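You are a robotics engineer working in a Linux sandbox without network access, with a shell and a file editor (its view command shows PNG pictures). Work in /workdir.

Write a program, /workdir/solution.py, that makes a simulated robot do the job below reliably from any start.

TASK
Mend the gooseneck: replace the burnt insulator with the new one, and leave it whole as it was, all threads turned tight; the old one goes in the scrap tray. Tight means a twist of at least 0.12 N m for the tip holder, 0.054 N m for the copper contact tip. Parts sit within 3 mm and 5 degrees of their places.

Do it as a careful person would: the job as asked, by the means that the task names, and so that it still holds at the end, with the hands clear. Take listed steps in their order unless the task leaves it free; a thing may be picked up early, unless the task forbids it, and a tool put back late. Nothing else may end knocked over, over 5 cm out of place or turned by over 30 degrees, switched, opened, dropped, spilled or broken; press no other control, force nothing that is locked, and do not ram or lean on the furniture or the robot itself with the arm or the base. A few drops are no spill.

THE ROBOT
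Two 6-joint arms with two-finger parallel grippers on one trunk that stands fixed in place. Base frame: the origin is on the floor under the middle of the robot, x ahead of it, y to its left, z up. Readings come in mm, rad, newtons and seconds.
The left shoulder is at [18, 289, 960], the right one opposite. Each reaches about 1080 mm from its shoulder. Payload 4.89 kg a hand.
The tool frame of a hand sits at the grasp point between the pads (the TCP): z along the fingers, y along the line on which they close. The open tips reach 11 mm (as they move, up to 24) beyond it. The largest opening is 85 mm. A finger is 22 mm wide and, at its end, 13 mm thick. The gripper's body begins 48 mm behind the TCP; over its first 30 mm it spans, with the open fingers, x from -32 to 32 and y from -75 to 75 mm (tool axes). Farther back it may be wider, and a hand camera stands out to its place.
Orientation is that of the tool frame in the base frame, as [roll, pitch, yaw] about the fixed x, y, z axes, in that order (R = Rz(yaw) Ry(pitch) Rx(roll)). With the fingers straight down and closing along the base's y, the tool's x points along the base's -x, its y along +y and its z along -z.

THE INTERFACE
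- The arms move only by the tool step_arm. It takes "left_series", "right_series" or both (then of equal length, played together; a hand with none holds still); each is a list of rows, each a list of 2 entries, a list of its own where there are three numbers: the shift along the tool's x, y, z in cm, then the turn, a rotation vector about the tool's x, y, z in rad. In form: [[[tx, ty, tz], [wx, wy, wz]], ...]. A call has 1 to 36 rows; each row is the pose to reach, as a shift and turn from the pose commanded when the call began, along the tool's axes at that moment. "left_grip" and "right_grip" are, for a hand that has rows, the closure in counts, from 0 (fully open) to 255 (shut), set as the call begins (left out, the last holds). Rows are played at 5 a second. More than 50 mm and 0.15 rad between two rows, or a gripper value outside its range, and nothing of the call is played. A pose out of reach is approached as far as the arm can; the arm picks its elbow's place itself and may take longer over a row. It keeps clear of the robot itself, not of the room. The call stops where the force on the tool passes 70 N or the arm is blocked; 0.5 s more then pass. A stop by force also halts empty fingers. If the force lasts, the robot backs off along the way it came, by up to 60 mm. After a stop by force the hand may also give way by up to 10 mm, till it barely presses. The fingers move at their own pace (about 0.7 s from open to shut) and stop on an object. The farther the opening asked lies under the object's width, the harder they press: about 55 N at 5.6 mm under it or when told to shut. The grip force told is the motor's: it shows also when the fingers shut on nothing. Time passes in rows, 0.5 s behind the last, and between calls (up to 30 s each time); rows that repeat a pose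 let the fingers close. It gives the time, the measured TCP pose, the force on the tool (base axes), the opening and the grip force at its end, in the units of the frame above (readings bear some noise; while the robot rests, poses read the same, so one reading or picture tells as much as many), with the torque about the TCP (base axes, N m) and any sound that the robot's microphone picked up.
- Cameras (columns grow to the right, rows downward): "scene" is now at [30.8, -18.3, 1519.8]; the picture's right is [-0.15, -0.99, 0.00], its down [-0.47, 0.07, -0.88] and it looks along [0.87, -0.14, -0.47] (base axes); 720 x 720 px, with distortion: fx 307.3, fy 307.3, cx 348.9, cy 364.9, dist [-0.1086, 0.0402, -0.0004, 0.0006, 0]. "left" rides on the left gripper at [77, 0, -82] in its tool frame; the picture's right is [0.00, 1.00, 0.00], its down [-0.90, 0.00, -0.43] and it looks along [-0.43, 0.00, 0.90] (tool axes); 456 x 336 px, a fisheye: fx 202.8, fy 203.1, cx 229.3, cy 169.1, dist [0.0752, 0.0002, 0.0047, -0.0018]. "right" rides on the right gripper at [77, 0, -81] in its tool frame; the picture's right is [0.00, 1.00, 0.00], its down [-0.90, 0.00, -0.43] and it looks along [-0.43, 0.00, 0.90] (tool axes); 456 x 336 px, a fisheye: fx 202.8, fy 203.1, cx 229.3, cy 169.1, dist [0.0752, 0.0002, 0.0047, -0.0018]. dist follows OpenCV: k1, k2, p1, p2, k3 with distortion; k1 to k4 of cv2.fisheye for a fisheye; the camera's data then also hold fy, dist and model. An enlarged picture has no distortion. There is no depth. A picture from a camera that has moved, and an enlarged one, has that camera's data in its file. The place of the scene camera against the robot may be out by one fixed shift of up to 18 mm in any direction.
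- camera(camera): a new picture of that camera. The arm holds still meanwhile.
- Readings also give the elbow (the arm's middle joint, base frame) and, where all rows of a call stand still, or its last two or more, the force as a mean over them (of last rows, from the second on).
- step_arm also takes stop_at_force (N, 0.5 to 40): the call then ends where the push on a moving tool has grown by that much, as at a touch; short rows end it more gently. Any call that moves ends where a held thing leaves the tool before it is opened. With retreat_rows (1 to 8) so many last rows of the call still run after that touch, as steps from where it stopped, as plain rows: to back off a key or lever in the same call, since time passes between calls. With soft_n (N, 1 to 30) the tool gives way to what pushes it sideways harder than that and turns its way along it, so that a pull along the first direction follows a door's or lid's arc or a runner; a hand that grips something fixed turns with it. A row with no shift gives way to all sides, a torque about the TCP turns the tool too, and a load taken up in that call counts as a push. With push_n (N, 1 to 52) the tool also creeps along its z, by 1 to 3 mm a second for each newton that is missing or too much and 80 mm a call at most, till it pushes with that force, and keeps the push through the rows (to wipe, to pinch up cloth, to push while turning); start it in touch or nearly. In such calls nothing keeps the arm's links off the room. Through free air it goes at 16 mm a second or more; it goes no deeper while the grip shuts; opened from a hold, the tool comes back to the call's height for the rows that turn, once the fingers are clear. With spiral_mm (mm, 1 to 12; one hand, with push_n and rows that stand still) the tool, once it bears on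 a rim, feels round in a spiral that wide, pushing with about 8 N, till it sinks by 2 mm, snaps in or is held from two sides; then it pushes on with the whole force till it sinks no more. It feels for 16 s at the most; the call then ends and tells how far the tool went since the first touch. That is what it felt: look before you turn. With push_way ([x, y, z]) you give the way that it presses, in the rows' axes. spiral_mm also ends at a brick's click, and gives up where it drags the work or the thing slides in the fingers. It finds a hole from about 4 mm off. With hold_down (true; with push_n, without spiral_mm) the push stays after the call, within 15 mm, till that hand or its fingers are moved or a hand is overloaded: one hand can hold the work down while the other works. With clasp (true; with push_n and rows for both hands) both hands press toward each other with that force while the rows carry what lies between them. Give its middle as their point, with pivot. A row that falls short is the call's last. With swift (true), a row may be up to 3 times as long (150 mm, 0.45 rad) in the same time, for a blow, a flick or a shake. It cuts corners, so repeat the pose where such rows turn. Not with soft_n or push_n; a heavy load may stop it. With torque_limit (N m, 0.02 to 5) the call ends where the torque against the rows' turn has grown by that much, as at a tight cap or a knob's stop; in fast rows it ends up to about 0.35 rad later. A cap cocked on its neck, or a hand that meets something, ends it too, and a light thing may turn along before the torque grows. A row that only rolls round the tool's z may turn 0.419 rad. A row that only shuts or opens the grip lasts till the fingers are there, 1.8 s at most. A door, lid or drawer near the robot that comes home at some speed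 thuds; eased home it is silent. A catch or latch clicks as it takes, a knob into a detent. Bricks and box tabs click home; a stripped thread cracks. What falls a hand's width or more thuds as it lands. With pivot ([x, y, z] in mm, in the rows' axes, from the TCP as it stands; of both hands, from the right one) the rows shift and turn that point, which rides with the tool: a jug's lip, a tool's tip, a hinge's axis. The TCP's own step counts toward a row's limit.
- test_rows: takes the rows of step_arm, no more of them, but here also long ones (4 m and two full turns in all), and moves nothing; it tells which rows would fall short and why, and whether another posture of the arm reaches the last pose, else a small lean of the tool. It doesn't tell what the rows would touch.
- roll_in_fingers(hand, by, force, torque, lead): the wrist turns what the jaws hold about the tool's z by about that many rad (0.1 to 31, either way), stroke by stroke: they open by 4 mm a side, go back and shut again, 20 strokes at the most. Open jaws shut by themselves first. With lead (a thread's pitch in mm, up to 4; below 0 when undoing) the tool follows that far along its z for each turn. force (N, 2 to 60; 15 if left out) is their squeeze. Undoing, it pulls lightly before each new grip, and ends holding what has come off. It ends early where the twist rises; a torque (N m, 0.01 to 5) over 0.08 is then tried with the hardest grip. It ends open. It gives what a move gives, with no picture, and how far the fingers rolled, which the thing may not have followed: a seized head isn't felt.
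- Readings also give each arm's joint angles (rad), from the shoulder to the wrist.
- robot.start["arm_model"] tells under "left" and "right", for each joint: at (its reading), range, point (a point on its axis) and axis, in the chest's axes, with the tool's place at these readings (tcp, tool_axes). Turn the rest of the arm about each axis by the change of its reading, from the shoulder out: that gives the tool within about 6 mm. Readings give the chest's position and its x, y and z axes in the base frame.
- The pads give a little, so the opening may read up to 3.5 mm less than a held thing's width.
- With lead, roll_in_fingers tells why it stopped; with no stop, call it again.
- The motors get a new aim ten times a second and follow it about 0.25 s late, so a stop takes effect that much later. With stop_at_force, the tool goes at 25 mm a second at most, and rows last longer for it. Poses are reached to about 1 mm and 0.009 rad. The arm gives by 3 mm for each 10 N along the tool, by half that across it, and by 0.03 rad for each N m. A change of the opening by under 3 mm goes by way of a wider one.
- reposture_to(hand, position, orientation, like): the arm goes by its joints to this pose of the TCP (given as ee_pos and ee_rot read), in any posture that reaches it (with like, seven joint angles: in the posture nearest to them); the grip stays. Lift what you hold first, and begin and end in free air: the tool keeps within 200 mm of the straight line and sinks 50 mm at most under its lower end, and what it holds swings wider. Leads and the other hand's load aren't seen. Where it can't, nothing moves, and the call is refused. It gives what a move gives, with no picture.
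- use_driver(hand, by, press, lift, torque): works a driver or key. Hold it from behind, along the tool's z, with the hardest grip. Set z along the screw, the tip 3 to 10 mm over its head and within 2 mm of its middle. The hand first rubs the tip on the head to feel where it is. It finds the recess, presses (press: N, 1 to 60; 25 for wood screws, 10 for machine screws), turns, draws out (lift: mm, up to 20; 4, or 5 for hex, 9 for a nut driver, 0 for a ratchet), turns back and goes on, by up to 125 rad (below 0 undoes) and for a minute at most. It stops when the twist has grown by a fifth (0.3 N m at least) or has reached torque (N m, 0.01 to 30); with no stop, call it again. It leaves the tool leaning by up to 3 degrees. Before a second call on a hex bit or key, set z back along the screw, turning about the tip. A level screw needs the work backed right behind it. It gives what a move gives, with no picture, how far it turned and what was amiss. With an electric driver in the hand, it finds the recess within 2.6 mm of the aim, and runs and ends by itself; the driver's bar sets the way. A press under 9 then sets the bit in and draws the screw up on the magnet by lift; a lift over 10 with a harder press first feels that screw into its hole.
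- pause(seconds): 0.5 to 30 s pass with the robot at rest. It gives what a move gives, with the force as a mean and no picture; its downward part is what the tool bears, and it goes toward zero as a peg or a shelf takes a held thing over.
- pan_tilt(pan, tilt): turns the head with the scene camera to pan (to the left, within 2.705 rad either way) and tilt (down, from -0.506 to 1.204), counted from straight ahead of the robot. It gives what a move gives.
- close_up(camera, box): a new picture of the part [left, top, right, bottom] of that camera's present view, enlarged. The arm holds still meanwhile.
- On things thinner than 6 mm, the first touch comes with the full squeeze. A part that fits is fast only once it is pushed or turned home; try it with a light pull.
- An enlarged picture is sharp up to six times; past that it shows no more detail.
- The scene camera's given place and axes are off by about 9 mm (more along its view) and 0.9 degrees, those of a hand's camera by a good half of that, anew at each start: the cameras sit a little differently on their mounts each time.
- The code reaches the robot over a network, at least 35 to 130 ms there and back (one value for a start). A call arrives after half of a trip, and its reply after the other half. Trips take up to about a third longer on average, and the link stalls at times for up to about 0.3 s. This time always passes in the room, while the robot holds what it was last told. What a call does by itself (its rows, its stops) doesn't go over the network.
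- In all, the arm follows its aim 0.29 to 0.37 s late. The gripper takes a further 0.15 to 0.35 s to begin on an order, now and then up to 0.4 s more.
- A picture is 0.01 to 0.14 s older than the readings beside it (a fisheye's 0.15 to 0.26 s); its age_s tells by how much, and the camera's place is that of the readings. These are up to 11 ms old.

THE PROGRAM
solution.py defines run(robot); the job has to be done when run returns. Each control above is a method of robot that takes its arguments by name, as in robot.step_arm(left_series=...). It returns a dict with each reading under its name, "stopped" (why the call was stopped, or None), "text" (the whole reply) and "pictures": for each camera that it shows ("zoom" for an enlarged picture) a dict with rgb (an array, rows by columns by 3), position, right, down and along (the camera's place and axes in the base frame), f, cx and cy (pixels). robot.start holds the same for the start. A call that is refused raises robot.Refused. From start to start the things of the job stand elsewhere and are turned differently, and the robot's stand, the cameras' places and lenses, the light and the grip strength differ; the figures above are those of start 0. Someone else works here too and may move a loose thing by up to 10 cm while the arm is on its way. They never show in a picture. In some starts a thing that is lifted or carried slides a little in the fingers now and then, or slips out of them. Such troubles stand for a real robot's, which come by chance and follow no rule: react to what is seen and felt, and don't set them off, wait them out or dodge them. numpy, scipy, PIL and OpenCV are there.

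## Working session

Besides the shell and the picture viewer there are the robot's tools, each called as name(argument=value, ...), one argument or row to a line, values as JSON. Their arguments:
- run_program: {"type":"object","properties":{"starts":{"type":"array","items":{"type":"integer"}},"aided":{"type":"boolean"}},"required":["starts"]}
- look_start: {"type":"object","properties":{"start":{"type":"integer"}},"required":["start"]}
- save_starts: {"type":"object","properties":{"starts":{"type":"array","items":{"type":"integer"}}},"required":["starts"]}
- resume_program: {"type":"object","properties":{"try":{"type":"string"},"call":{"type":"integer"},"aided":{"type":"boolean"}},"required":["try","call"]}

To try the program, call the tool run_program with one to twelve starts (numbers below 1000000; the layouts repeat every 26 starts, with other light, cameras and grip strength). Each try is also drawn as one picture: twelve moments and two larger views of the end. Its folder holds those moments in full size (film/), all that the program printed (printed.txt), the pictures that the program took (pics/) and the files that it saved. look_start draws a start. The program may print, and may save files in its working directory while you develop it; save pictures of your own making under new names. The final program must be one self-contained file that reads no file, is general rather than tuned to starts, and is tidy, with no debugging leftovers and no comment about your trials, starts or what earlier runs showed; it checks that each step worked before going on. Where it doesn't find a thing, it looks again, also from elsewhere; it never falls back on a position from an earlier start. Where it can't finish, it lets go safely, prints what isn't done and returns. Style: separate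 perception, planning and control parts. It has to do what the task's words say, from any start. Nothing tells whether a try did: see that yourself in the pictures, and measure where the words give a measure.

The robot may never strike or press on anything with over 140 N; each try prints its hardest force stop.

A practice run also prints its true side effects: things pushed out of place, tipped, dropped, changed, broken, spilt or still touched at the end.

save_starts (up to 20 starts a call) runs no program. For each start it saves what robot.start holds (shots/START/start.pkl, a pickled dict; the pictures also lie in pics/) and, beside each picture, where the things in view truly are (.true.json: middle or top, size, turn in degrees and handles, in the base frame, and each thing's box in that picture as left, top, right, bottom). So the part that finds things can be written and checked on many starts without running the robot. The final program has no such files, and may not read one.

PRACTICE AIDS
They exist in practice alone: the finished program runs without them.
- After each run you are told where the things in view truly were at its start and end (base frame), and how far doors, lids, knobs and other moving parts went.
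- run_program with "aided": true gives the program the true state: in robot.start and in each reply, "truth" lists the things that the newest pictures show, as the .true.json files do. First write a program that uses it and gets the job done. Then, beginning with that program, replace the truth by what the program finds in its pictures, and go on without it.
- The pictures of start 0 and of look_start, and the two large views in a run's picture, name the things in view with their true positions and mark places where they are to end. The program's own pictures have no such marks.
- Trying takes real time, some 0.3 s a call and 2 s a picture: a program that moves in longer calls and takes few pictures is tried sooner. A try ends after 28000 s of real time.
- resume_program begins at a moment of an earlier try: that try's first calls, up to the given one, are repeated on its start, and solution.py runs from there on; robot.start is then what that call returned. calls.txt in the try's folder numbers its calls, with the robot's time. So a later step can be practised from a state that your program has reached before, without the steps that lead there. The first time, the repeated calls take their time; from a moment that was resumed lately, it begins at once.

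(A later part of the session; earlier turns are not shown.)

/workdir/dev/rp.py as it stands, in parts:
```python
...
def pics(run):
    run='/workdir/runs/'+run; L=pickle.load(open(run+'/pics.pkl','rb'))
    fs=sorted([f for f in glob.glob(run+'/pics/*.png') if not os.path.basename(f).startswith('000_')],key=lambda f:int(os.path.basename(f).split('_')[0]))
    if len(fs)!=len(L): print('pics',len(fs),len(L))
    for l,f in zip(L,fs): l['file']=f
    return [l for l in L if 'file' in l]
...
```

View /workdir/runs/021_start37/film.png

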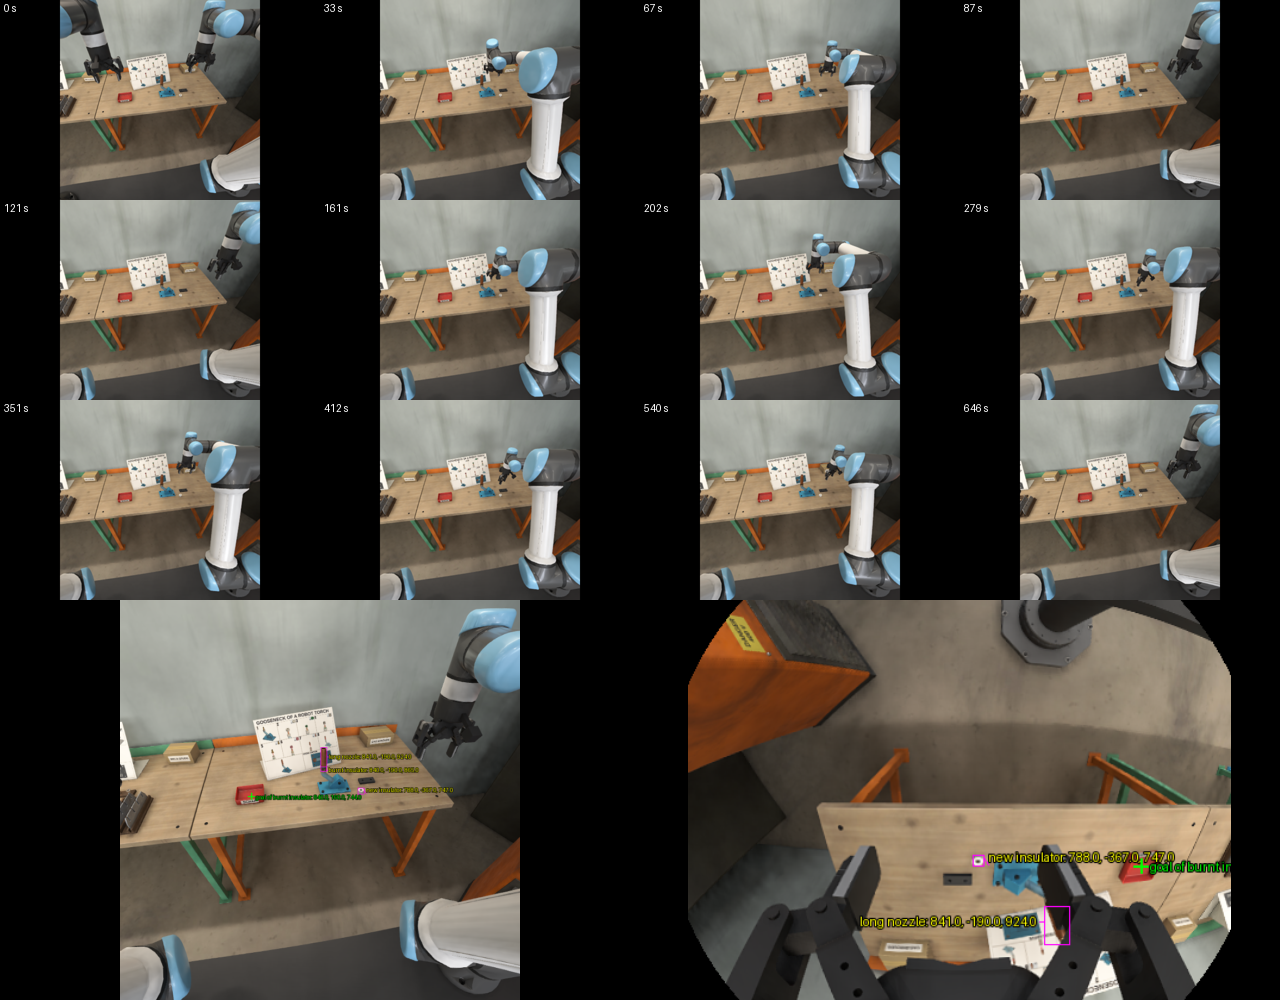

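```bash
cd /workdir/dev; cat > a5.py <<'E'
import pickle,sys
for run in sys.argv[1:]:
    L=pickle.load(open('/workdir/runs/'+run+'/pics.pkl','rb'))
    for key in ('holder','copper'):
        prev=None; out=[]
        for l in L:
            for t in l['truth'] or []:
                if key in t['name']:
                    v=(t.get('turn',t.get('turned',t.get('yaw'))),t['centre'][2])
                    if v!=prev: out.append((l['n'],)+v); prev=v
        print(run,key,out)
print([t for t in L[-3]['truth'] if 'holder' in t['name']])
E
python a5.py 021_start34 021_start40; for r in 34 40; do grep -E "take_hold L\((tip holder|contact)|BREAK|twist|= stroke|= tighten" ../runs/021_start$r/log.txt | sed -E 's/ +/ /g; s/L\((tip holder|contact tip)[^)]*\)[^)]*\)/\1/' | cut -c1-130 | awk '{n=substr($2,1)+0} 1' | grep -vE "= stroke 1" | tail -62 | head -62; break; done
```

```text
021_start34 holder [(79, -90.0, 912.0), (288, -33.0, 931.0), (293, 150.0, 801.0), (300, 150.0, 756.0), (457, 150.0, 801.0), (462, -39.0, 932.0), (466, -39.0, 931.0), (569, -74.0, 912.0), (768, -73.0, 912.0), (982, -33.0, 930.0), (987, 150.0, 801.0), (994, 150.0, 756.0)]
021_start34 copper [(8, -90.0, 940.0), (169, -3.0, 956.0), (174, 173.0, 846.0), (177, 171.0, 804.0), (180, 172.0, 780.0), (187, 171.0, 763.0), (629, 171.0, 807.0), (634, -9.0, 959.0), (638, -9.0, 956.0), (692, -11.0, 940.0), (730, -10.0, 940.0), (862, 57.0, 958.0), (867, -126.0, 845.0), (870, -128.0, 803.0), (873, -128.0, 780.0), (881, -128.0, 763.0)]
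021_start40 holder [(85, -90.0, 912.0), (308, -33.0, 931.0), (313, 168.0, 801.0), (320, 168.0, 756.0), (496, 168.0, 801.0), (501, -38.0, 934.0), (505, -38.0, 932.0), (613, -86.0, 912.0), (1027, -33.0, 930.0), (1033, 163.0, 800.0), (1040, 163.0, 756.0)]
021_start40 copper [(8, -90.0, 940.0), (182, -3.0, 958.0), (187, 173.0, 848.0), (190, 172.0, 805.0), (193, 172.0, 783.0), (204, 172.0, 763.0), (657, 172.0, 808.0), (662, -9.0, 958.0), (666, -9.0, 956.0), (718, -11.0, 940.0), (900, 57.0, 957.0), (905, -127.0, 845.0), (908, -128.0, 804.0), (911, -128.0, 781.0), (919, -128.0, 763.0)]
[{'name': 'tip holder', 'centre': [790.0, -141.0, 930.0], 'size': [17.0, 20.0, 32.0], 'yaw': -33.0, 'tilt': 0, 'foot_top_z': [914.0, 946.0]}]
[ 146 253.1] X BREAKAWAY contact tip [-0.1, -0.1, -0.08, -0.09, -0.08, -0.05, -0.08, -0.07, -0.08, -0.1, -0.06, -0.05] 12.3
[ 150 263.4] = take_hold contact tip -> None open=12.4 gf=52.4 at P(790.0,-140.4,955.0 y1.00 t180) 
[ 154 272.9] = take_hold contact tip -> None open=12.3 gf=52.1 at P(790.1,-140.3,955.7 y1.00 t180) 
[ 158 282.6] = take_hold contact tip -> None open=12.3 gf=51.8 at P(790.2,-140.3,956.8 y1.00 t180) 
[ 164 294.4] = take_hold contact tip -> None open=12.3 gf=52.1 at P(789.8,-140.3,958.3 y1.01 t180) 
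[ 215 399.1] = take_hold tip holder -> None open=16.8 gf=51.8 at P(790.1,-140.1,921.1 y1.05 t180) 
[ 263 449.1] X BREAKAWAY tip holder [-0.03, -0.02, 0.0, -0.01, -0.0, -0.01, 0.0, -0.02, -0.01, -0.02, -0.02, -0.01] 16.8
[ 267 459.1] = take_hold tip holder -> None open=16.8 gf=51.3 at P(790.1,-140.1,922.3 y1.00 t180) 
[ 272 470.4] = take_hold tip holder -> None open=16.7 gf=51.6 at P(790.0,-140.0,923.9 y1.00 t180) 
[ 276 480.3] = take_hold tip holder -> None open=16.8 gf=52.0 at P(790.1,-139.9,924.7 y1.00 t180) 
[ 283 493.6] = take_hold tip holder -> None open=16.5 gf=51.7 at P(790.3,-140.1,925.6 y1.00 t180) 
[ 454 778.3] = take_hold tip holder -> None open=16.9 gf=51.4 at P(702.4,-284.1,765.3 y-3.14 t180) 
[ 470 817.0] = stroke -1 5 -> (3.865 False) S(790.0,-140.5,925.1 y-2.71 l-0.00) open=16.9 F=[0.1, 0.2, 2.8] 
[ 475 825.8] = take_hold tip holder -> None open=16.6 gf=51.6 at P(790.0,-140.3,925.1 y-0.61 t180) 
[ 476 832.8] = stroke -1 3.865 -> (2.824 False) S(790.0,-140.5,924.1 y-2.71 l0.00) open=16.6 F=[0.3, -0.3, 0.0] 
[ 479 839.3] = take_hold tip holder -> None open=16.9 gf=51.3 at P(790.0,-140.1,924.1 y-0.61 t180) 
[ 480 846.2] = stroke -1 2.824 -> (1.783 False) S(790.0,-140.5,923.0 y-2.71 l0.00) open=16.9 F=[0.1, 0.2, -1.2] 
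[ 483 852.5] = take_hold tip holder -> None open=16.9 gf=51.9 at P(790.1,-140.5,923.6 y-0.61 t180) 
[ 484 859.5] = stroke -1 1.783 -> (0.741 False) S(790.0,-140.5,922.0 y-2.71 l0.00) open=16.9 F=[0.3, 0.2, 0.0] 
[ 487 866.3] = take_hold tip holder -> None open=16.9 gf=51.6 at P(789.9,-140.2,922.2 y-0.61 t180) 
[ 488 871.8] = stroke -1 0.741 -> (0. True) S(790.0,-140.6,921.6 y-1.38 l-0.00) open=16.9 F=[0.1, 0.6, 0.2] 
[ 493 877.1] = twist -> -0.024 
[ 499 883.6] = twist -> 0.038 
[ 505 890.1] = twist -> 0.04 
[ 511 896.5] = twist -> 0.04 
[ 517 903.0] = twist -> 0.09 
[ 523 909.5] = twist -> 0.072 
[ 529 916.0] = twist -> 0.116 
[ 535 922.4] = twist -> 0.126 
[ 541 928.9] = twist -> 0.13 
[ 547 935.4] = twist -> 0.156 
[ 553 941.9] = twist -> 0.17 
[ 559 948.3] = twist -> 0.182 
[ 565 954.8] = twist -> 0.254 
[ 565 954.8] = tighten -> True open=17.2 
[ 626 1063.2] = take_hold contact tip -> None open=12.4 gf=52.0 at P(810.0,-389.8,778.4 y3.00 t180) 
[ 642 1098.3] = stroke -1 5 -> (3.866 False) S(789.6,-140.2,958.4 y-2.71 l-0.00) open=12.4 F=[1.6, -0.1, 3.2] 
[ 650 1109.8] = take_hold contact tip -> None open=12.3 gf=51.8 at P(790.0,-140.7,957.6 y-0.62 t180) 
[ 651 1116.8] = stroke -1 3.866 -> (2.825 False) S(789.7,-140.3,955.8 y-2.71 l-0.00) open=12.3 F=[0.4, -0.4, 2.9] 
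[ 654 1123.1] = take_hold contact tip -> None open=12.4 gf=52.2 at P(789.6,-140.2,956.3 y-0.61 t180) 
[ 655 1130.1] = stroke -1 2.825 -> (1.783 False) S(789.7,-140.3,954.8 y-2.71 l-0.00) open=12.4 F=[-0.7, -0.6, -0.2] 
[ 659 1137.1] = take_hold contact tip -> None open=12.3 gf=51.8 at P(790.2,-140.5,955.4 y-0.62 t180) 
[ 660 1144.1] = stroke -1 1.783 -> (0.741 False) S(790.4,-140.3,953.9 y-2.71 l-0.00) open=12.3 F=[1.1, 0.5, 0.3] 
[ 664 1151.6] = take_hold contact tip -> None open=12.4 gf=51.9 at P(789.8,-140.3,954.3 y-0.61 t180) 
[ 665 1156.9] = stroke -1 0.741 -> (0.007 True) S(789.9,-140.3,953.7 y-1.16 l0.00) open=12.4 F=[-0.8, 0.6, -0.1] 
[ 670 1162.2] = twist -> -0.044 
[ 676 1168.7] = twist -> 0.08 
[ 682 1175.1] = twist -> 0.068 
[ 688 1181.6] = twist -> 0.22 
[ 688 1181.6] = tighten -> True open=13.2 
[ 789 1372.2] = take_hold contact tip -> None open=14.1 gf=52.4 at P(790.7,-139.7,954.1 y0.53 t180) 
[ 837 1422.1] X BREAKAWAY contact tip [-0.01, -0.01, 0.02, 0.04, 0.06, 0.09, 0.09, 0.13, 0.14, 0.16, 0.14, 0.17] 13.1
[ 842 1432.9] = take_hold contact tip -> None open=12.3 gf=52.1 at P(790.3,-140.0,955.0 y1.00 t180) 
[ 846 1443.0] = take_hold contact tip -> None open=12.3 gf=52.2 at P(790.1,-139.9,955.9 y1.00 t180) 
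[ 850 1453.2] = take_hold contact tip -> None open=12.4 gf=51.9 at P(790.3,-139.7,957.3 y1.00 t180) 
[ 857 1466.2] = take_hold contact tip -> None open=12.4 gf=51.9 at P(790.0,-140.4,957.7 y1.00 t180) 
[ 910 1572.1] = take_hold tip holder -> None open=19.1 gf=51.3 at P(790.1,-139.9,921.2 y1.05 t180) 
[ 958 1621.9] X BREAKAWAY tip holder [0.06, 0.19, 0.17, 0.18, 0.19, 0.2, 0.2, 0.25, 0.27, 0.27, 0.13, -0.06] 16.7
[ 962 1631.7] = take_hold tip holder -> None open=16.8 gf=52.5 at P(790.0,-140.3,922.0 y0.99 t180) 
[ 966 1640.9] = take_hold tip holder -> None open=16.9 gf=51.9 at P(789.9,-140.2,923.3 y1.00 t180) 
[ 970 1650.9] = take_hold tip holder -> None open=16.6 gf=51.4 at P(790.0,-140.3,924.1 y0.99 t180) 
[ 977 1663.5] = take_hold tip holder -> None open=16.9 gf=52.1 at P(790.2,-139.7,925.4 y1.00 t180) 
```

```bash
cd /workdir/dev; for r in 28 30 31 33 38 41 42 44 47; do echo "== $r"; grep -E "INJECT|TROUBLE it slipped|= search" ../runs/021_start$r/log.txt | sed -E 's/ +/ /g; s/TROUBLE it slipped out of the fingers.*/slip/; s/-> None//; s/age=0//; s/cpu[0-9]+//' | uniq -f3 | cut -c1-125 | awk 'NR>1 && NR<14'; done
```

```text
== 28
[ 158 325.7] INJECT drop gas diffuser P(786.4,-43.8,937.6 y-1.57 t1)
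[ 159 328.0] slip
[ 173 350.0] = search  P(710.3,-146.2,749.2 y-0.61 t91) err=[ 0.4 -0.3 -0.9] true=[704.0, -142.0, 750.0] tilt=90  
[ 392 730.2] INJECT drop tip holder P(677.7,-41.6,824.1 y1.43 t0)
[ 393 731.6] slip
[ 407 754.0] = search  P(678.0,-42.0,739.3 y0.22 t0) err=[-0. -1. -0.7] true=[678.0, -41.0, 756.0] tilt=0  
== 30
[ 89 179.6] INJECT drop gas nozzle P(782.4,-91.4,991.0 y-1.58 t0)
[ 90 180.8] slip
[ 799 2407.1] = search  P(599.6,420.7,756.1 y-1.57 t91) err=[-192.4 554.7 -180.6] true=[792.0, -90.0, 936.0] tilt=4  
== 31
[ 276 533.4] INJECT drop burnt insulator P(781.0,-2.2,864.0 y-1.39 t0)
[ 277 535.3] slip
[ 328 649.2] = search  P(743.9,-117.7,753.1 y-0.55 t91) err=[-0.1 -0. -0. ] true=[738.0, -114.0, 753.0] tilt=90  
[ 377 736.1] INJECT drop green ring P(817.6,-147.6,921.8 y-1.57 t0)
[ 378 738.3] slip
[ 420 816.9] = search  P(873.9,-130.7,755.6 y-0.00 t74) err=[-141.2 69.2 12.7] true=[1019.0, -200.0, 744.0] tilt=180 age=12 
[ 448 880.7] = search  P(864.1,-233.9,756.7 y3.14 t65) err=[-158.5 -33.9 14.3] true=[1019.0, -200.0, 744.0] tilt=180 age=2 
[ 473 938.4] = search  P(863.1,-239.1,757.7 y2.59 t90) err=[-159.3 -37. 13.7] true=[1019.0, -200.0, 744.0] tilt=180 age=2 
[ 498 1001.4] = search  P(854.9,-252.1,772.4 y2.59 t90) err=[-167.5 -50. 28.4] true=[1019.0, -200.0, 744.0] tilt=180 age=2 
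[ 536 1087.3] = search  P(783.7,-137.2,763.0 y-0.01 t65) err=[-231.7 62.7 20.6] true=[1019.0, -200.0, 744.0] tilt=180 age=4 
[ 644 1318.8] = search  P(1019.2,-199.7,739.3 y-0.00 t0) err=[ 0.2 0.3 -0.7] true=[1019.0, -200.0, 744.0] tilt=180  
[ 686 1406.3] INJECT drop green ring P(798.3,-279.6,833.5 y3.06 t0)
== 33
[ 84 173.3] INJECT drop gas nozzle P(840.3,-13.0,836.4 y-1.55 t0)
[ 85 174.9] slip
[ 100 200.6] = search  P(833.7,-24.2,739.0 y0.83 t0) err=[-0.3 -0.2 -1. ] true=[834.0, -24.0, 784.0] tilt=0  
[ 272 523.5] slip
[ 286 545.4] = search  P(719.4,60.4,738.6 y-0.00 t0) err=[-0.6 -0.6 -1.4] true=[720.0, 61.0, 744.0] tilt=180  
[ 386 715.7] = search  P(728.5,-369.4,738.8 y0.00 t0) err=[-0.5 -0.4 -1.2] true=[729.0, -369.0, 748.0] tilt=0  
[ 400 740.8] INJECT drop steel sleeve P(754.3,-290.7,831.3 y0.11 t0)
[ 401 743.7] slip
[ 473 895.0] = search  P(754.9,-290.2,739.3 y0.00 t0) err=[-0.1 -0.2 -0.7] true=[755.0, -290.0, 748.0] tilt=0  
[ 750 1350.4] INJECT drop gas nozzle P(835.6,-22.2,811.8 y0.84 t0)
[ 751 1351.9] slip
[ 768 1379.6] = search  P(829.0,-32.7,750.8 y-1.12 t89) err=[-0.4 -0.6 -1.2] true=[848.0, -72.0, 753.0] tilt=90  
== 38
[ 132 291.4] INJECT drop contact tip P(795.1,-141.7,937.2 y2.96 t0)
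[ 133 296.4] slip
[ 195 461.5] = search  P(762.5,-52.5,747.0 y2.41 t94) err=[-0. -0. -0.3] true=[781.0, -53.0, 746.0] tilt=94  
[ 251 584.8] INJECT drop tip holder P(789.5,-89.8,917.7 y-2.62 t0)
[ 252 586.5] slip
[ 263 604.8] = search  P(790.0,-90.2,900.6 y-1.57 t0) err=[-0. -0.2 -0.4] true=[790.0, -90.0, 917.0] tilt=0  
[ 316 701.0] INJECT drop green ring P(786.3,-227.8,933.5 y-1.60 t0)
[ 317 703.8] slip
[ 332 727.9] = search  P(778.8,-240.0,738.9 y-0.00 t0) err=[-0.2 -0. -1.1] true=[779.0, -240.0, 744.0] tilt=0  
[ 366 796.8] INJECT drop new insulator P(872.0,-140.4,847.9 y0.00 t0)
[ 367 798.3] slip
[ 383 829.5] = search  P(871.3,-140.1,739.2 y-0.00 t0) err=[ 0.3 -0.1 -0.8] true=[871.0, -140.0, 747.0] tilt=0  
== 41
[ 136 269.3] INJECT drop contact tip P(794.7,-136.2,940.3 y3.02 t0)
[ 137 274.2] slip
[ 192 428.2] = search  P(836.7,-130.4,746.6 y2.59 t90) err=[-0.2 -0.5 0.6] true=[851.0, -118.0, 746.0] tilt=90  
[ 257 563.7] INJECT drop tip holder P(702.2,-222.2,802.4 y0.61 t0)
[ 258 565.6] slip
[ 272 589.2] = search  P(688.9,-219.1,749.3 y-1.27 t96) err=[-0.9 -0.3 -0.3] true=[674.0, -221.0, 748.0] tilt=95  
[ 303 651.5] INJECT drop green ring P(790.7,-108.7,919.5 y-1.57 t0)
[ 304 653.8] slip
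[ 319 676.7] = search  P(760.6,-244.4,749.6 y2.89 t90) err=[-0.5 -0.2 -0.4] true=[765.0, -245.0, 750.0] tilt=90  
[ 440 874.9] INJECT drop green ring P(767.9,-100.1,921.8 y1.57 t0)
[ 441 876.2] slip
[ 467 917.7] = search  P(740.3,-84.9,756.4 y-0.00 t70) err=[ 64.1 998.1 747.7] true=[680.0, -1083.0, 10.0] tilt=90 age=33 
== 42
[ 82 175.0] INJECT drop gas nozzle P(773.5,-18.7,971.9 y-1.57 t0)
[ 83 177.8] slip
[ 140 340.1] = search  P(763.7,312.8,755.5 y-1.60 t64) err=[-0.9 -0.7 -0.2] true=[763.0, 274.0, 775.0] tilt=65  
[ 177 430.6] INJECT drop contact tip P(802.4,-168.1,891.7 y1.94 t0)
[ 178 433.9] slip
[ 192 457.5] = search  P(806.5,-228.4,746.7 y-2.73 t93) err=[-0.4 -0.3 -0.2] true=[800.0, -211.0, 746.0] tilt=94  
[ 314 698.3] INJECT drop burnt insulator P(738.2,-40.8,903.3 y-1.70 t0)
[ 315 700.0] slip
[ 330 723.2] = search  P(693.0,-8.5,739.3 y-0.00 t0) err=[ 0. -0.5 -0.7] true=[693.0, -8.0, 747.0] tilt=0  
[ 374 798.6] INJECT drop green ring P(702.5,103.0,802.2 y-1.37 t0)
[ 375 799.9] slip
[ 390 827.0] = search  P(704.2,100.8,740.5 y0.82 t0) err=[-0.8 -0.2 0.5] true=[705.0, 101.0, 744.0] tilt=0  
== 44
[ 158 316.5] INJECT drop gas diffuser P(750.8,-262.0,938.7 y-1.66 t0)
[ 159 319.2] slip
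[ 173 340.5] = search  P(749.5,-261.3,739.2 y0.00 t0) err=[-0.5 0.7 -0.8] true=[750.0, -262.0, 747.0] tilt=0  
[ 239 465.1] INJECT drop steel sleeve P(817.3,-304.6,858.9 y-1.72 t0)
[ 240 467.4] slip
[ 277 539.6] = search  P(939.6,-358.5,739.4 y0.00 t0) err=[-0.4 0.5 -0.6] true=[940.0, -359.0, 748.0] tilt=0  
[ 310 602.9] INJECT drop burnt insulator P(839.9,-134.3,931.0 y-1.58 t0)
[ 311 604.8] slip
[ 328 633.3] = search  P(840.6,-124.6,739.1 y-0.00 t0) err=[-0.4 0.4 -0.9] true=[841.0, -125.0, 747.0] tilt=0  
[ 565 1008.1] INJECT drop gas diffuser P(754.8,-257.4,813.1 y0.02 t0)
[ 566 1011.2] slip
[ 591 1050.4] = search  P(754.4,-256.9,739.3 y0.00 t0) err=[-0.6 0.1 -0.7] true=[755.0, -257.0, 747.0] tilt=0  
== 47
[ 204 395.4] slip
[ 229 436.9] = search  P(764.9,-263.1,748.8 y2.57 t95) err=[ 0.3 -0.2 -0.6] true=[775.0, -251.0, 748.0] tilt=95  
[ 479 820.4] INJECT drop tip holder P(748.5,-234.0,880.5 y-0.56 t0)
[ 480 824.9] slip
[ 504 866.9] = search  P(751.1,-232.2,739.2 y0.79 t0) err=[ 0.1 -0.2 -0.8] true=[751.0, -232.0, 756.0] tilt=0  
[ 681 1141.2] INJECT drop contact tip P(826.6,-193.9,945.3 y-2.89 t0)
[ 682 1142.4] slip
```

```bash
cd /workdir/dev; ls; wc -l src/*; cat mk.sh; cat src/1_geometry* src/2_things*
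```

```text
a1.py
a2.py
a3.py
a4.py
a5.py
core.py
data.py
dg.sh
e1.py
e2.py
e3.py
e4.py
e5.py
e6.py
e7.py
ed.py
g1.py
lib.py
mk.sh
mont.py
mounts.pkl
rp.py
sm.py
src
src_017
t1.py
t2.py
t3.py
t4.py
t5.py
t6.py
t7.py
t8.py
u1.py
u2.py
u3.py
u4.py
u5.py
u6.py
v1.py
wrap.py
x1.py
x2.py
xlib.py
  262 src/1_geometry.py
  104 src/2_things.py
  390 src/3_perception.py
  402 src/4_planning.py
  358 src/5_control.py
  335 src/6_job.py
 1851 total
#!/bin/sh
cd /workdir/dev
if [ "$1" = final ]; then cat src/*.py > /workdir/solution.py; else cat src/*.py wrap.py > /workdir/solution.py; fi
python -c "
import os; os.chdir('/tmp'); exec(compile(open('/workdir/solution.py').read(),'solution.py','exec'))" && python -m pyflakes /workdir/solution.py 2>/dev/null | head
"""Replace the burnt insulator on the gooseneck of a welding torch.

The neck is stripped part by part onto the bench, built up again round the new
insulator, and the burnt one is put into the scrap tray.  Everything is located
with the hand cameras, by laying the outlines of known shapes on picture edges.

Units: mm, rad, N, N m.  Sections: geometry, the things of the job, perception,
planning, control, the job.
"""
import heapq
import itertools
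import math
from dataclasses import dataclass, replace
from functools import cached_property

import cv2
import numpy as np
from scipy.optimize import least_squares
from scipy.spatial import KDTree
from scipy.spatial.transform import Rotation


class Trouble(Exception):
    """A step did not work; it may be tried again after a new look."""


class Lost(Exception):
    """Something that the job needs cannot be found anywhere."""


# ----------------------------------------------------------------------------
# Geometry
# ----------------------------------------------------------------------------

UP = np.array([0.0, 0.0, 1.0])


def turn(vector):
    """The matrix of a rotation vector."""
    return cv2.Rodrigues(np.asarray(vector, float))[0]


def unit(vectors):
    return vectors / (np.linalg.norm(vectors, axis=-1, keepdims=True) + 1e-12)


def wrapped(angle):
    return (angle + math.pi) % math.tau - math.pi


def apart(first, second):
    """Level distance between points."""
    return np.linalg.norm((np.asarray(first) - second)[..., :2], axis=-1)


def span(half, step):
    count = int(half / step)
    return np.arange(-count, count + 1) * step


def lattice(*axes):
    return np.stack(np.meshgrid(*axes, indexing="ij"), -1).reshape(-1, len(axes)).astype(float)


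class Pose:
    """A frame: its origin, and its axes as the columns of a matrix."""

    def __init__(self, origin, axes=None):
        self.origin = np.array(origin, float)
        self.axes = np.eye(3) if axes is None else axes

    @classmethod
    def upright(cls, origin, yaw=0.0):
        return cls(origin, turn(UP * yaw))

    @property
    def axis(self):
        return self.axes[:, 2]

    @property
    def yaw(self):
        return math.atan2(self.axes[1, 0], self.axes[0, 0])

    def __matmul__(self, other):
        return Pose(self.to_world(other.origin), self.axes @ other.axes)

    def inverse(self):
        return Pose(-self.axes.T @ self.origin, self.axes.T)

    def to_world(self, points):
        return np.asarray(points, float) @ self.axes.T + self.origin

    def to_local(self, points):
        return (np.asarray(points, float) - self.origin) @ self.axes

    def shifted(self, shift):
        return Pose(self.origin + shift, self.axes)

    def turned(self, vector, about):
        matrix = turn(vector)
        return Pose(about + matrix @ (self.origin - about), matrix @ self.axes)

    def spun(self, angle):
        return Pose(self.origin, self.axes @ turn(UP * angle))


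@dataclass(frozen=True, eq=False)
class Stance:
    """A tool pose whose fingers close along a level line.

    With no lean they point down; a lean swings them towards the heading `yaw`,
    away from the camera.  The yaw is not wrapped, as it tells the wrist's roll.
    """

    position: np.ndarray
    yaw: float
    lean: float = 0.0

    @cached_property
    def pose(self):
        axes = turn(UP * self.yaw) @ turn((0, -self.lean, 0)) @ np.diag([-1.0, 1.0, -1.0])
        return Pose(self.position, axes)

    @classmethod
    def carrying(cls, local, point, yaw, lean):
        """The stance that brings a point of the tool frame to a point of the room."""
        return cls(point - cls(np.zeros(3), yaw, lean).pose.to_world(local), yaw, lean)

    def shifted(self, shift):
        return replace(self, position=self.position + shift)

    def no_lower_than(self, height):
        return self.shifted(UP * max(0.0, height - self.position[2]))

    def toward(self, other, share):
        return Stance(self.position + share * (other.position - self.position),
                      self.yaw + share * (other.yaw - self.yaw),
                      self.lean + share * (other.lean - self.lean))

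    def gap(self, other):
        """The distance and the angle to another stance."""
        return math.dist(other.position, self.position), math.hypot(other.yaw - self.yaw, other.lean - self.lean)

    def effort(self, other):
        """About how far the hand's outer parts move on the way to another stance."""
        distance, angle = self.gap(other)
        return distance + 100 * angle


def circle(radius, height, centre=(0, 0)):
    """Points and tangents of a level circle."""
    angle = np.linspace(0, math.tau, int(np.clip(math.tau * radius, 16, 64)), endpoint=False)
    cos, sin, zero = np.cos(angle), np.sin(angle), 0 * angle
    return np.c_[centre[0] + radius * cos, centre[1] + radius * sin, zero + height], np.c_[-sin, cos, zero]


def line(start, end, step=1.2):
    """Points and tangents of a straight edge."""
    start, way = np.array(start, float), np.subtract(end, start)
    share = np.linspace(0, 1, int(np.linalg.norm(way) / step) + 3)[1:-1, None]
    return start + share * way, 0 * share + unit(way)


def joined(pieces):
    return tuple(np.concatenate(column) for column in zip(*pieces))


def filled_box(low, high, step):
    return lattice(*(np.linspace(a, b, math.ceil((b - a) / step) + 1) for a, b in zip(low, high)))


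class Turned:
    """A turned solid standing on its foot at the origin.

    `profile` and `rims` are (height, radius) pairs; `hexagon` is the lower and
    upper height of a spanner section and its width across the flats.
    """

    def __init__(self, profile, rims, bore=0.0, hexagon=None):
        self.heights, self.radii = np.array(profile, float).T
        self.length, self.bore, self.hexagon = self.heights[-1], bore, hexagon
        self.middle = UP * self.length / 2
        self.radius = max(self.radii.max(), hexagon[2] / 2 if hexagon else 0)
        self.spins = np.arange(5) * math.pi / 15 if hexagon else [0.0]
        pieces = [circle(radius, height) for height, radius in rims]
        if hexagon:
            low, high, across = hexagon
            corners = [turn(UP * k * math.pi / 3) @ (across / math.sqrt(3), 0, 0) for k in range(7)]
            for a, b in zip(corners, corners[1:]):
                pieces += [line(a + z * UP, b + z * UP) for z in (low, high)]
                pieces.append(line(a + low * UP, a + high * UP))
        self.rims = joined(pieces)
        levels = np.linspace(0, self.length, int(self.length / 7) + 2)
        hoops = [circle(np.interp(z, self.heights, self.radii), z)[0][::4] for z in levels]
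        self.skin = np.concatenate([self.rims[0][::5], *hoops])

    def encloses(self, points, margin=0.3):
        x, y, z = np.moveaxis(points, -1, 0)
        radius = np.hypot(x, y)
        solid = (z > margin) & (z < self.length - margin) & (radius < np.interp(z, self.heights, self.radii) - margin)
        if self.hexagon:
            low, high, across = self.hexagon
            reach = np.maximum(abs(y), abs(y) / 2 + abs(x) * math.sqrt(0.75))
            solid |= (z > low + margin) & (z < high - margin) & (reach < across / 2 - margin)
        return solid & (radius > self.bore + margin)

    def edges(self, eye):
        """Points and tangents of the rims and flanks that show from `eye`."""
        pieces = [self.rims]
        aside, bearing = math.hypot(eye[0], eye[1]) + 1e-6, math.atan2(eye[1], eye[0])
        for z0, z1, r0, r1 in zip(self.heights, self.heights[1:], self.radii, self.radii[1:]):
            if z1 - z0 < 2 or self.hexagon and self.hexagon[:2] == (z0, z1):
                continue
            cosine = (r0 + (r1 - r0) * (eye[2] - z0) / (z1 - z0)) / aside
            for side in (1, -1) if abs(cosine) < 1 else ():
                out = turn(UP * (bearing + side * math.acos(cosine)))[:, 0]
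                pieces.append(line(r0 * out + z0 * UP, r1 * out + z1 * UP))
        points, tangents = joined(pieces)
        sight = points[:, None] + unit(eye - points)[:, None] * np.geomspace(0.8, 60, 18)[:, None]
        shown = ~self.encloses(sight).any(1)
        return points[shown], tangents[shown]


class Slab:
    """A rectangular thing on the bench, with further edges (`marks`) on it."""

    spins = [0.0]

    def __init__(self, length, width, height, centre=(0, 0), marks=(), hollow=False):
        self.half, self.height, self.marks = np.array([length, width]) / 2, height, list(marks)
        self.middle = np.array([*centre, height / 2])
        self.skin = filled_box((*(centre - self.half), height % 8), (*(centre + self.half), height), 8)
        if hollow:
            self.skin = self.skin[~self.covers(self.skin, -1)]

    def covers(self, points, margin=0.0):
        return (abs(points[..., :2] - self.middle[:2]) < self.half + margin).all(-1)

    def edges(self, eye):
        corners = self.middle[:2] + self.half * [(1, 1), (-1, 1), (-1, -1), (1, -1)]
        pieces = list(self.marks)
        for a, b in zip(corners, np.roll(corners, -1, 0)):
            facing = (eye[:2] - a) @ ((a + b) / 2 - self.middle[:2]) > 0
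            pieces += [line((*a, z), (*b, z), 2.5) for z in ((0, self.height) if facing else (self.height,))]
        return joined(pieces)


class Stack:
    """Shapes that stand at given heights over a common origin."""

    spins = [0.0]

    def __init__(self, *members):
        self.members = members
        self.skin = np.concatenate([shape.skin + height * UP for shape, height in members])
        self.middle = self.skin.mean(0)

    def edges(self, eye):
        pieces = [(shape.edges(eye - height * UP), height) for shape, height in self.members]
        return joined([(points + height * UP, tangents) for (points, tangents), height in pieces])


# ----------------------------------------------------------------------------
# The things of the job
# ----------------------------------------------------------------------------

@dataclass(frozen=True, eq=False)
class Part:
    """A part of the neck.  Its heights count from the bench, along the neck's axis."""

    name: str
    shape: Turned
    seat: float             # height of its foot when it is in place
    mouth: float            # height that its foot has to clear to come off
    tint: tuple             # lowest and highest (brightness, red, blue), against the bench
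    grip: float = 1.4       # how far above its foot the fingertips stay when it stands
    waist: float = 0.0      # how far from its foot the fingertips take it when it lies
    lean: float = 0.0       # best lean of the hand that holds it upright
    entry: float = 0.0      # how far above its seat its thread or its tight fit begins
    tight: float = 0.0      # least twist of its thread, if it has one
    flats: float = 0.0      # how its spanner flats are turned on the untouched neck
    two_way: bool = False   # whether it is the same either way up

    @property
    def width(self):
        return 2 * self.shape.radius


def ring(name, diameter, length, seat, mouth, tint):
    radius, bore, chamfer = diameter / 2, 7.0, 0.25
    rims = [(z, r) for z in (chamfer, length - chamfer) for r in (radius - chamfer, bore + chamfer / 2)]
    shape = Turned([(0, radius), (length, radius)], rims, bore)
    return Part(name, shape, seat, mouth, tint, waist=length / 2 - 2, two_way=True)


STUD_TOP = 164.5
PITCH = 1.25        # of both threads
COPPER = ((-1.3, -0.05, -9), (9, 9, 0.08))

BURNT = ring("burnt insulator", 28, 14, 118, STUD_TOP, ((-9, 0.0, -0.3), (-0.15, 0.3, 0.05)))
NEW = ring("new insulator", 28, 14, 118, STUD_TOP, ((-0.05, -0.3, 0.02), (9, 0.0, 0.35)))
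SEAL = ring("green ring", 20, 8, 132, STUD_TOP, ((-9, -9, -9), (9, -0.25, 9)))
SLEEVE = ring("steel sleeve", 20, 16, 140, STUD_TOP, ((-9, -0.25, -0.12), (9, 0.09, 0.3)))
DIFFUSER = ring("gas diffuser", 20, 14, 166, 188, ((-9, 0.08, 0.0), (9, 9, 9)))
HOLDER = Part(
    "tip holder",
    Turned([(0, 6.4), (10, 6.4), (32, 6.4)], [(0, 4), (10, 6.4), (31.8, 6.3), (31.8, 4.5)], 4.3, (0, 10, 16.7)),
    seat=156, mouth=STUD_TOP, tint=((-9, -0.15, -9), (9, 0.3, -0.1)), waist=22.5, entry=5, tight=0.12,
    flats=math.pi / 6)
TIP = Part(
    "contact tip",
    Turned([(0, 3.8), (7, 3.8), (7, 5.5), (17, 5.5), (26, 5.5), (33, 4.2), (37, 2.8)],
           [(0, 3.5), (17, 5.5), (37, 2.6), (37, 0.65)], 0, (7, 17, 11.8)),
    seat=181, mouth=188, tint=COPPER, grip=8.8, waist=15, entry=5, tight=0.054)
NOZZLE = Part(
    "gas nozzle",
    Turned([(0, 13.5), (68, 13.5), (88, 10)], [(0, 13.4), (88, 10), (88, 7.2)], 7.2),
    seat=132, mouth=218, tint=COPPER, grip=35, waist=38, lean=0.35, entry=11.5)

OVER_INSULATOR = (SEAL, SLEEVE, HOLDER, DIFFUSER, TIP, NOZZLE)

# The neck's frame lies on the bench under its upright end; x runs towards its clamp.
PLATE = Slab(149.6, 89.7, 6.2, (55, 0),
             [circle(5.7, 12.4, (55 + x, y)) for x in (-61.8, 61.8) for y in (-32.8, 32.8)])
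PLATE_TOP = 8.0
WHOLE_NECK = Stack((PLATE, 0), (NOZZLE.shape, NOZZLE.seat))
BARE_NECK = np.concatenate([
    PLATE.skin,
    *(filled_box((50 + x, y - 5, 13), (60 + x, y + 5, 13), 5) for x in (-62, 62) for y in (-33, 33)),
    filled_box((44, -28, 10), (112, 22, 42), 9),
    filled_box((48, -28, 50), (96, 22, 76), 9),
    *(circle(16, 0)[0][::5] + point for point in line((60, 0, 46), (0, 0, 108), 6)[0]),
    *(circle(14, z)[0][::4] for z in (106, 112, 118)),
    *(circle(6, z)[0][::4] for z in np.linspace(124, STUD_TOP, 8))])

BLOCK_HOLES = ((22, 0), (-22, 0))
BLOCK = Slab(80, 36, 12, marks=[circle(4.7, 12, hole) for hole in BLOCK_HOLES])
TIP_SHANK = 7.0     # how deep the contact tip stands in a hole
TRAY = Slab(128, 98, 30, hollow=True)
TRAY_FLOOR = 4.0
BENCH_EDGE = Slab(0, 800, 0)
# The leaflet's frame lies in the middle of its lower edge; it leans back along x.
LEAFLET = lattice(np.linspace(0, 1, 26), span(230, 11.5)) @ [(193, 0, 265), (0, 1, 0)] - (6, 0, 0)

FINGERTIP = 24.2    # how far the nearly shut fingers reach beyond the tool's origin
PAD = 11.0          # half the width of a finger
FINGERTIP_CORNERS = ((PAD, 0, FINGERTIP), (-PAD, 0, FINGERTIP))
WIDE_OPEN = 85.0
CAMERA = (77, 0, -82)


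def finger_boxes(opening):
    """Corners of the boxes that hold the pads, links and palm on the +y side of the tool."""
    half = opening / 2
    return np.array([((-PAD, half, -14), (PAD, half + 13, FINGERTIP)),
                     ((-14, half, -30), (14, half + 24, -4)),
                     ((-20, min(half, 16), -48), (20, min(half + 45, 75), -26)),
                     ((-32, 0, -78), (16, 75, -48))])


BODY_BOXES = np.array([((-32, 0, -78), (32, 75, -48)),       # the knuckles
                       ((-42, 0, -105), (42, 46, -78)),      # the gripper's body
                       ((-55, 0, -200), (50, 50, -105)),     # the flange
                       ((32, 0, -115), (100, 22, -64))])     # the camera
```

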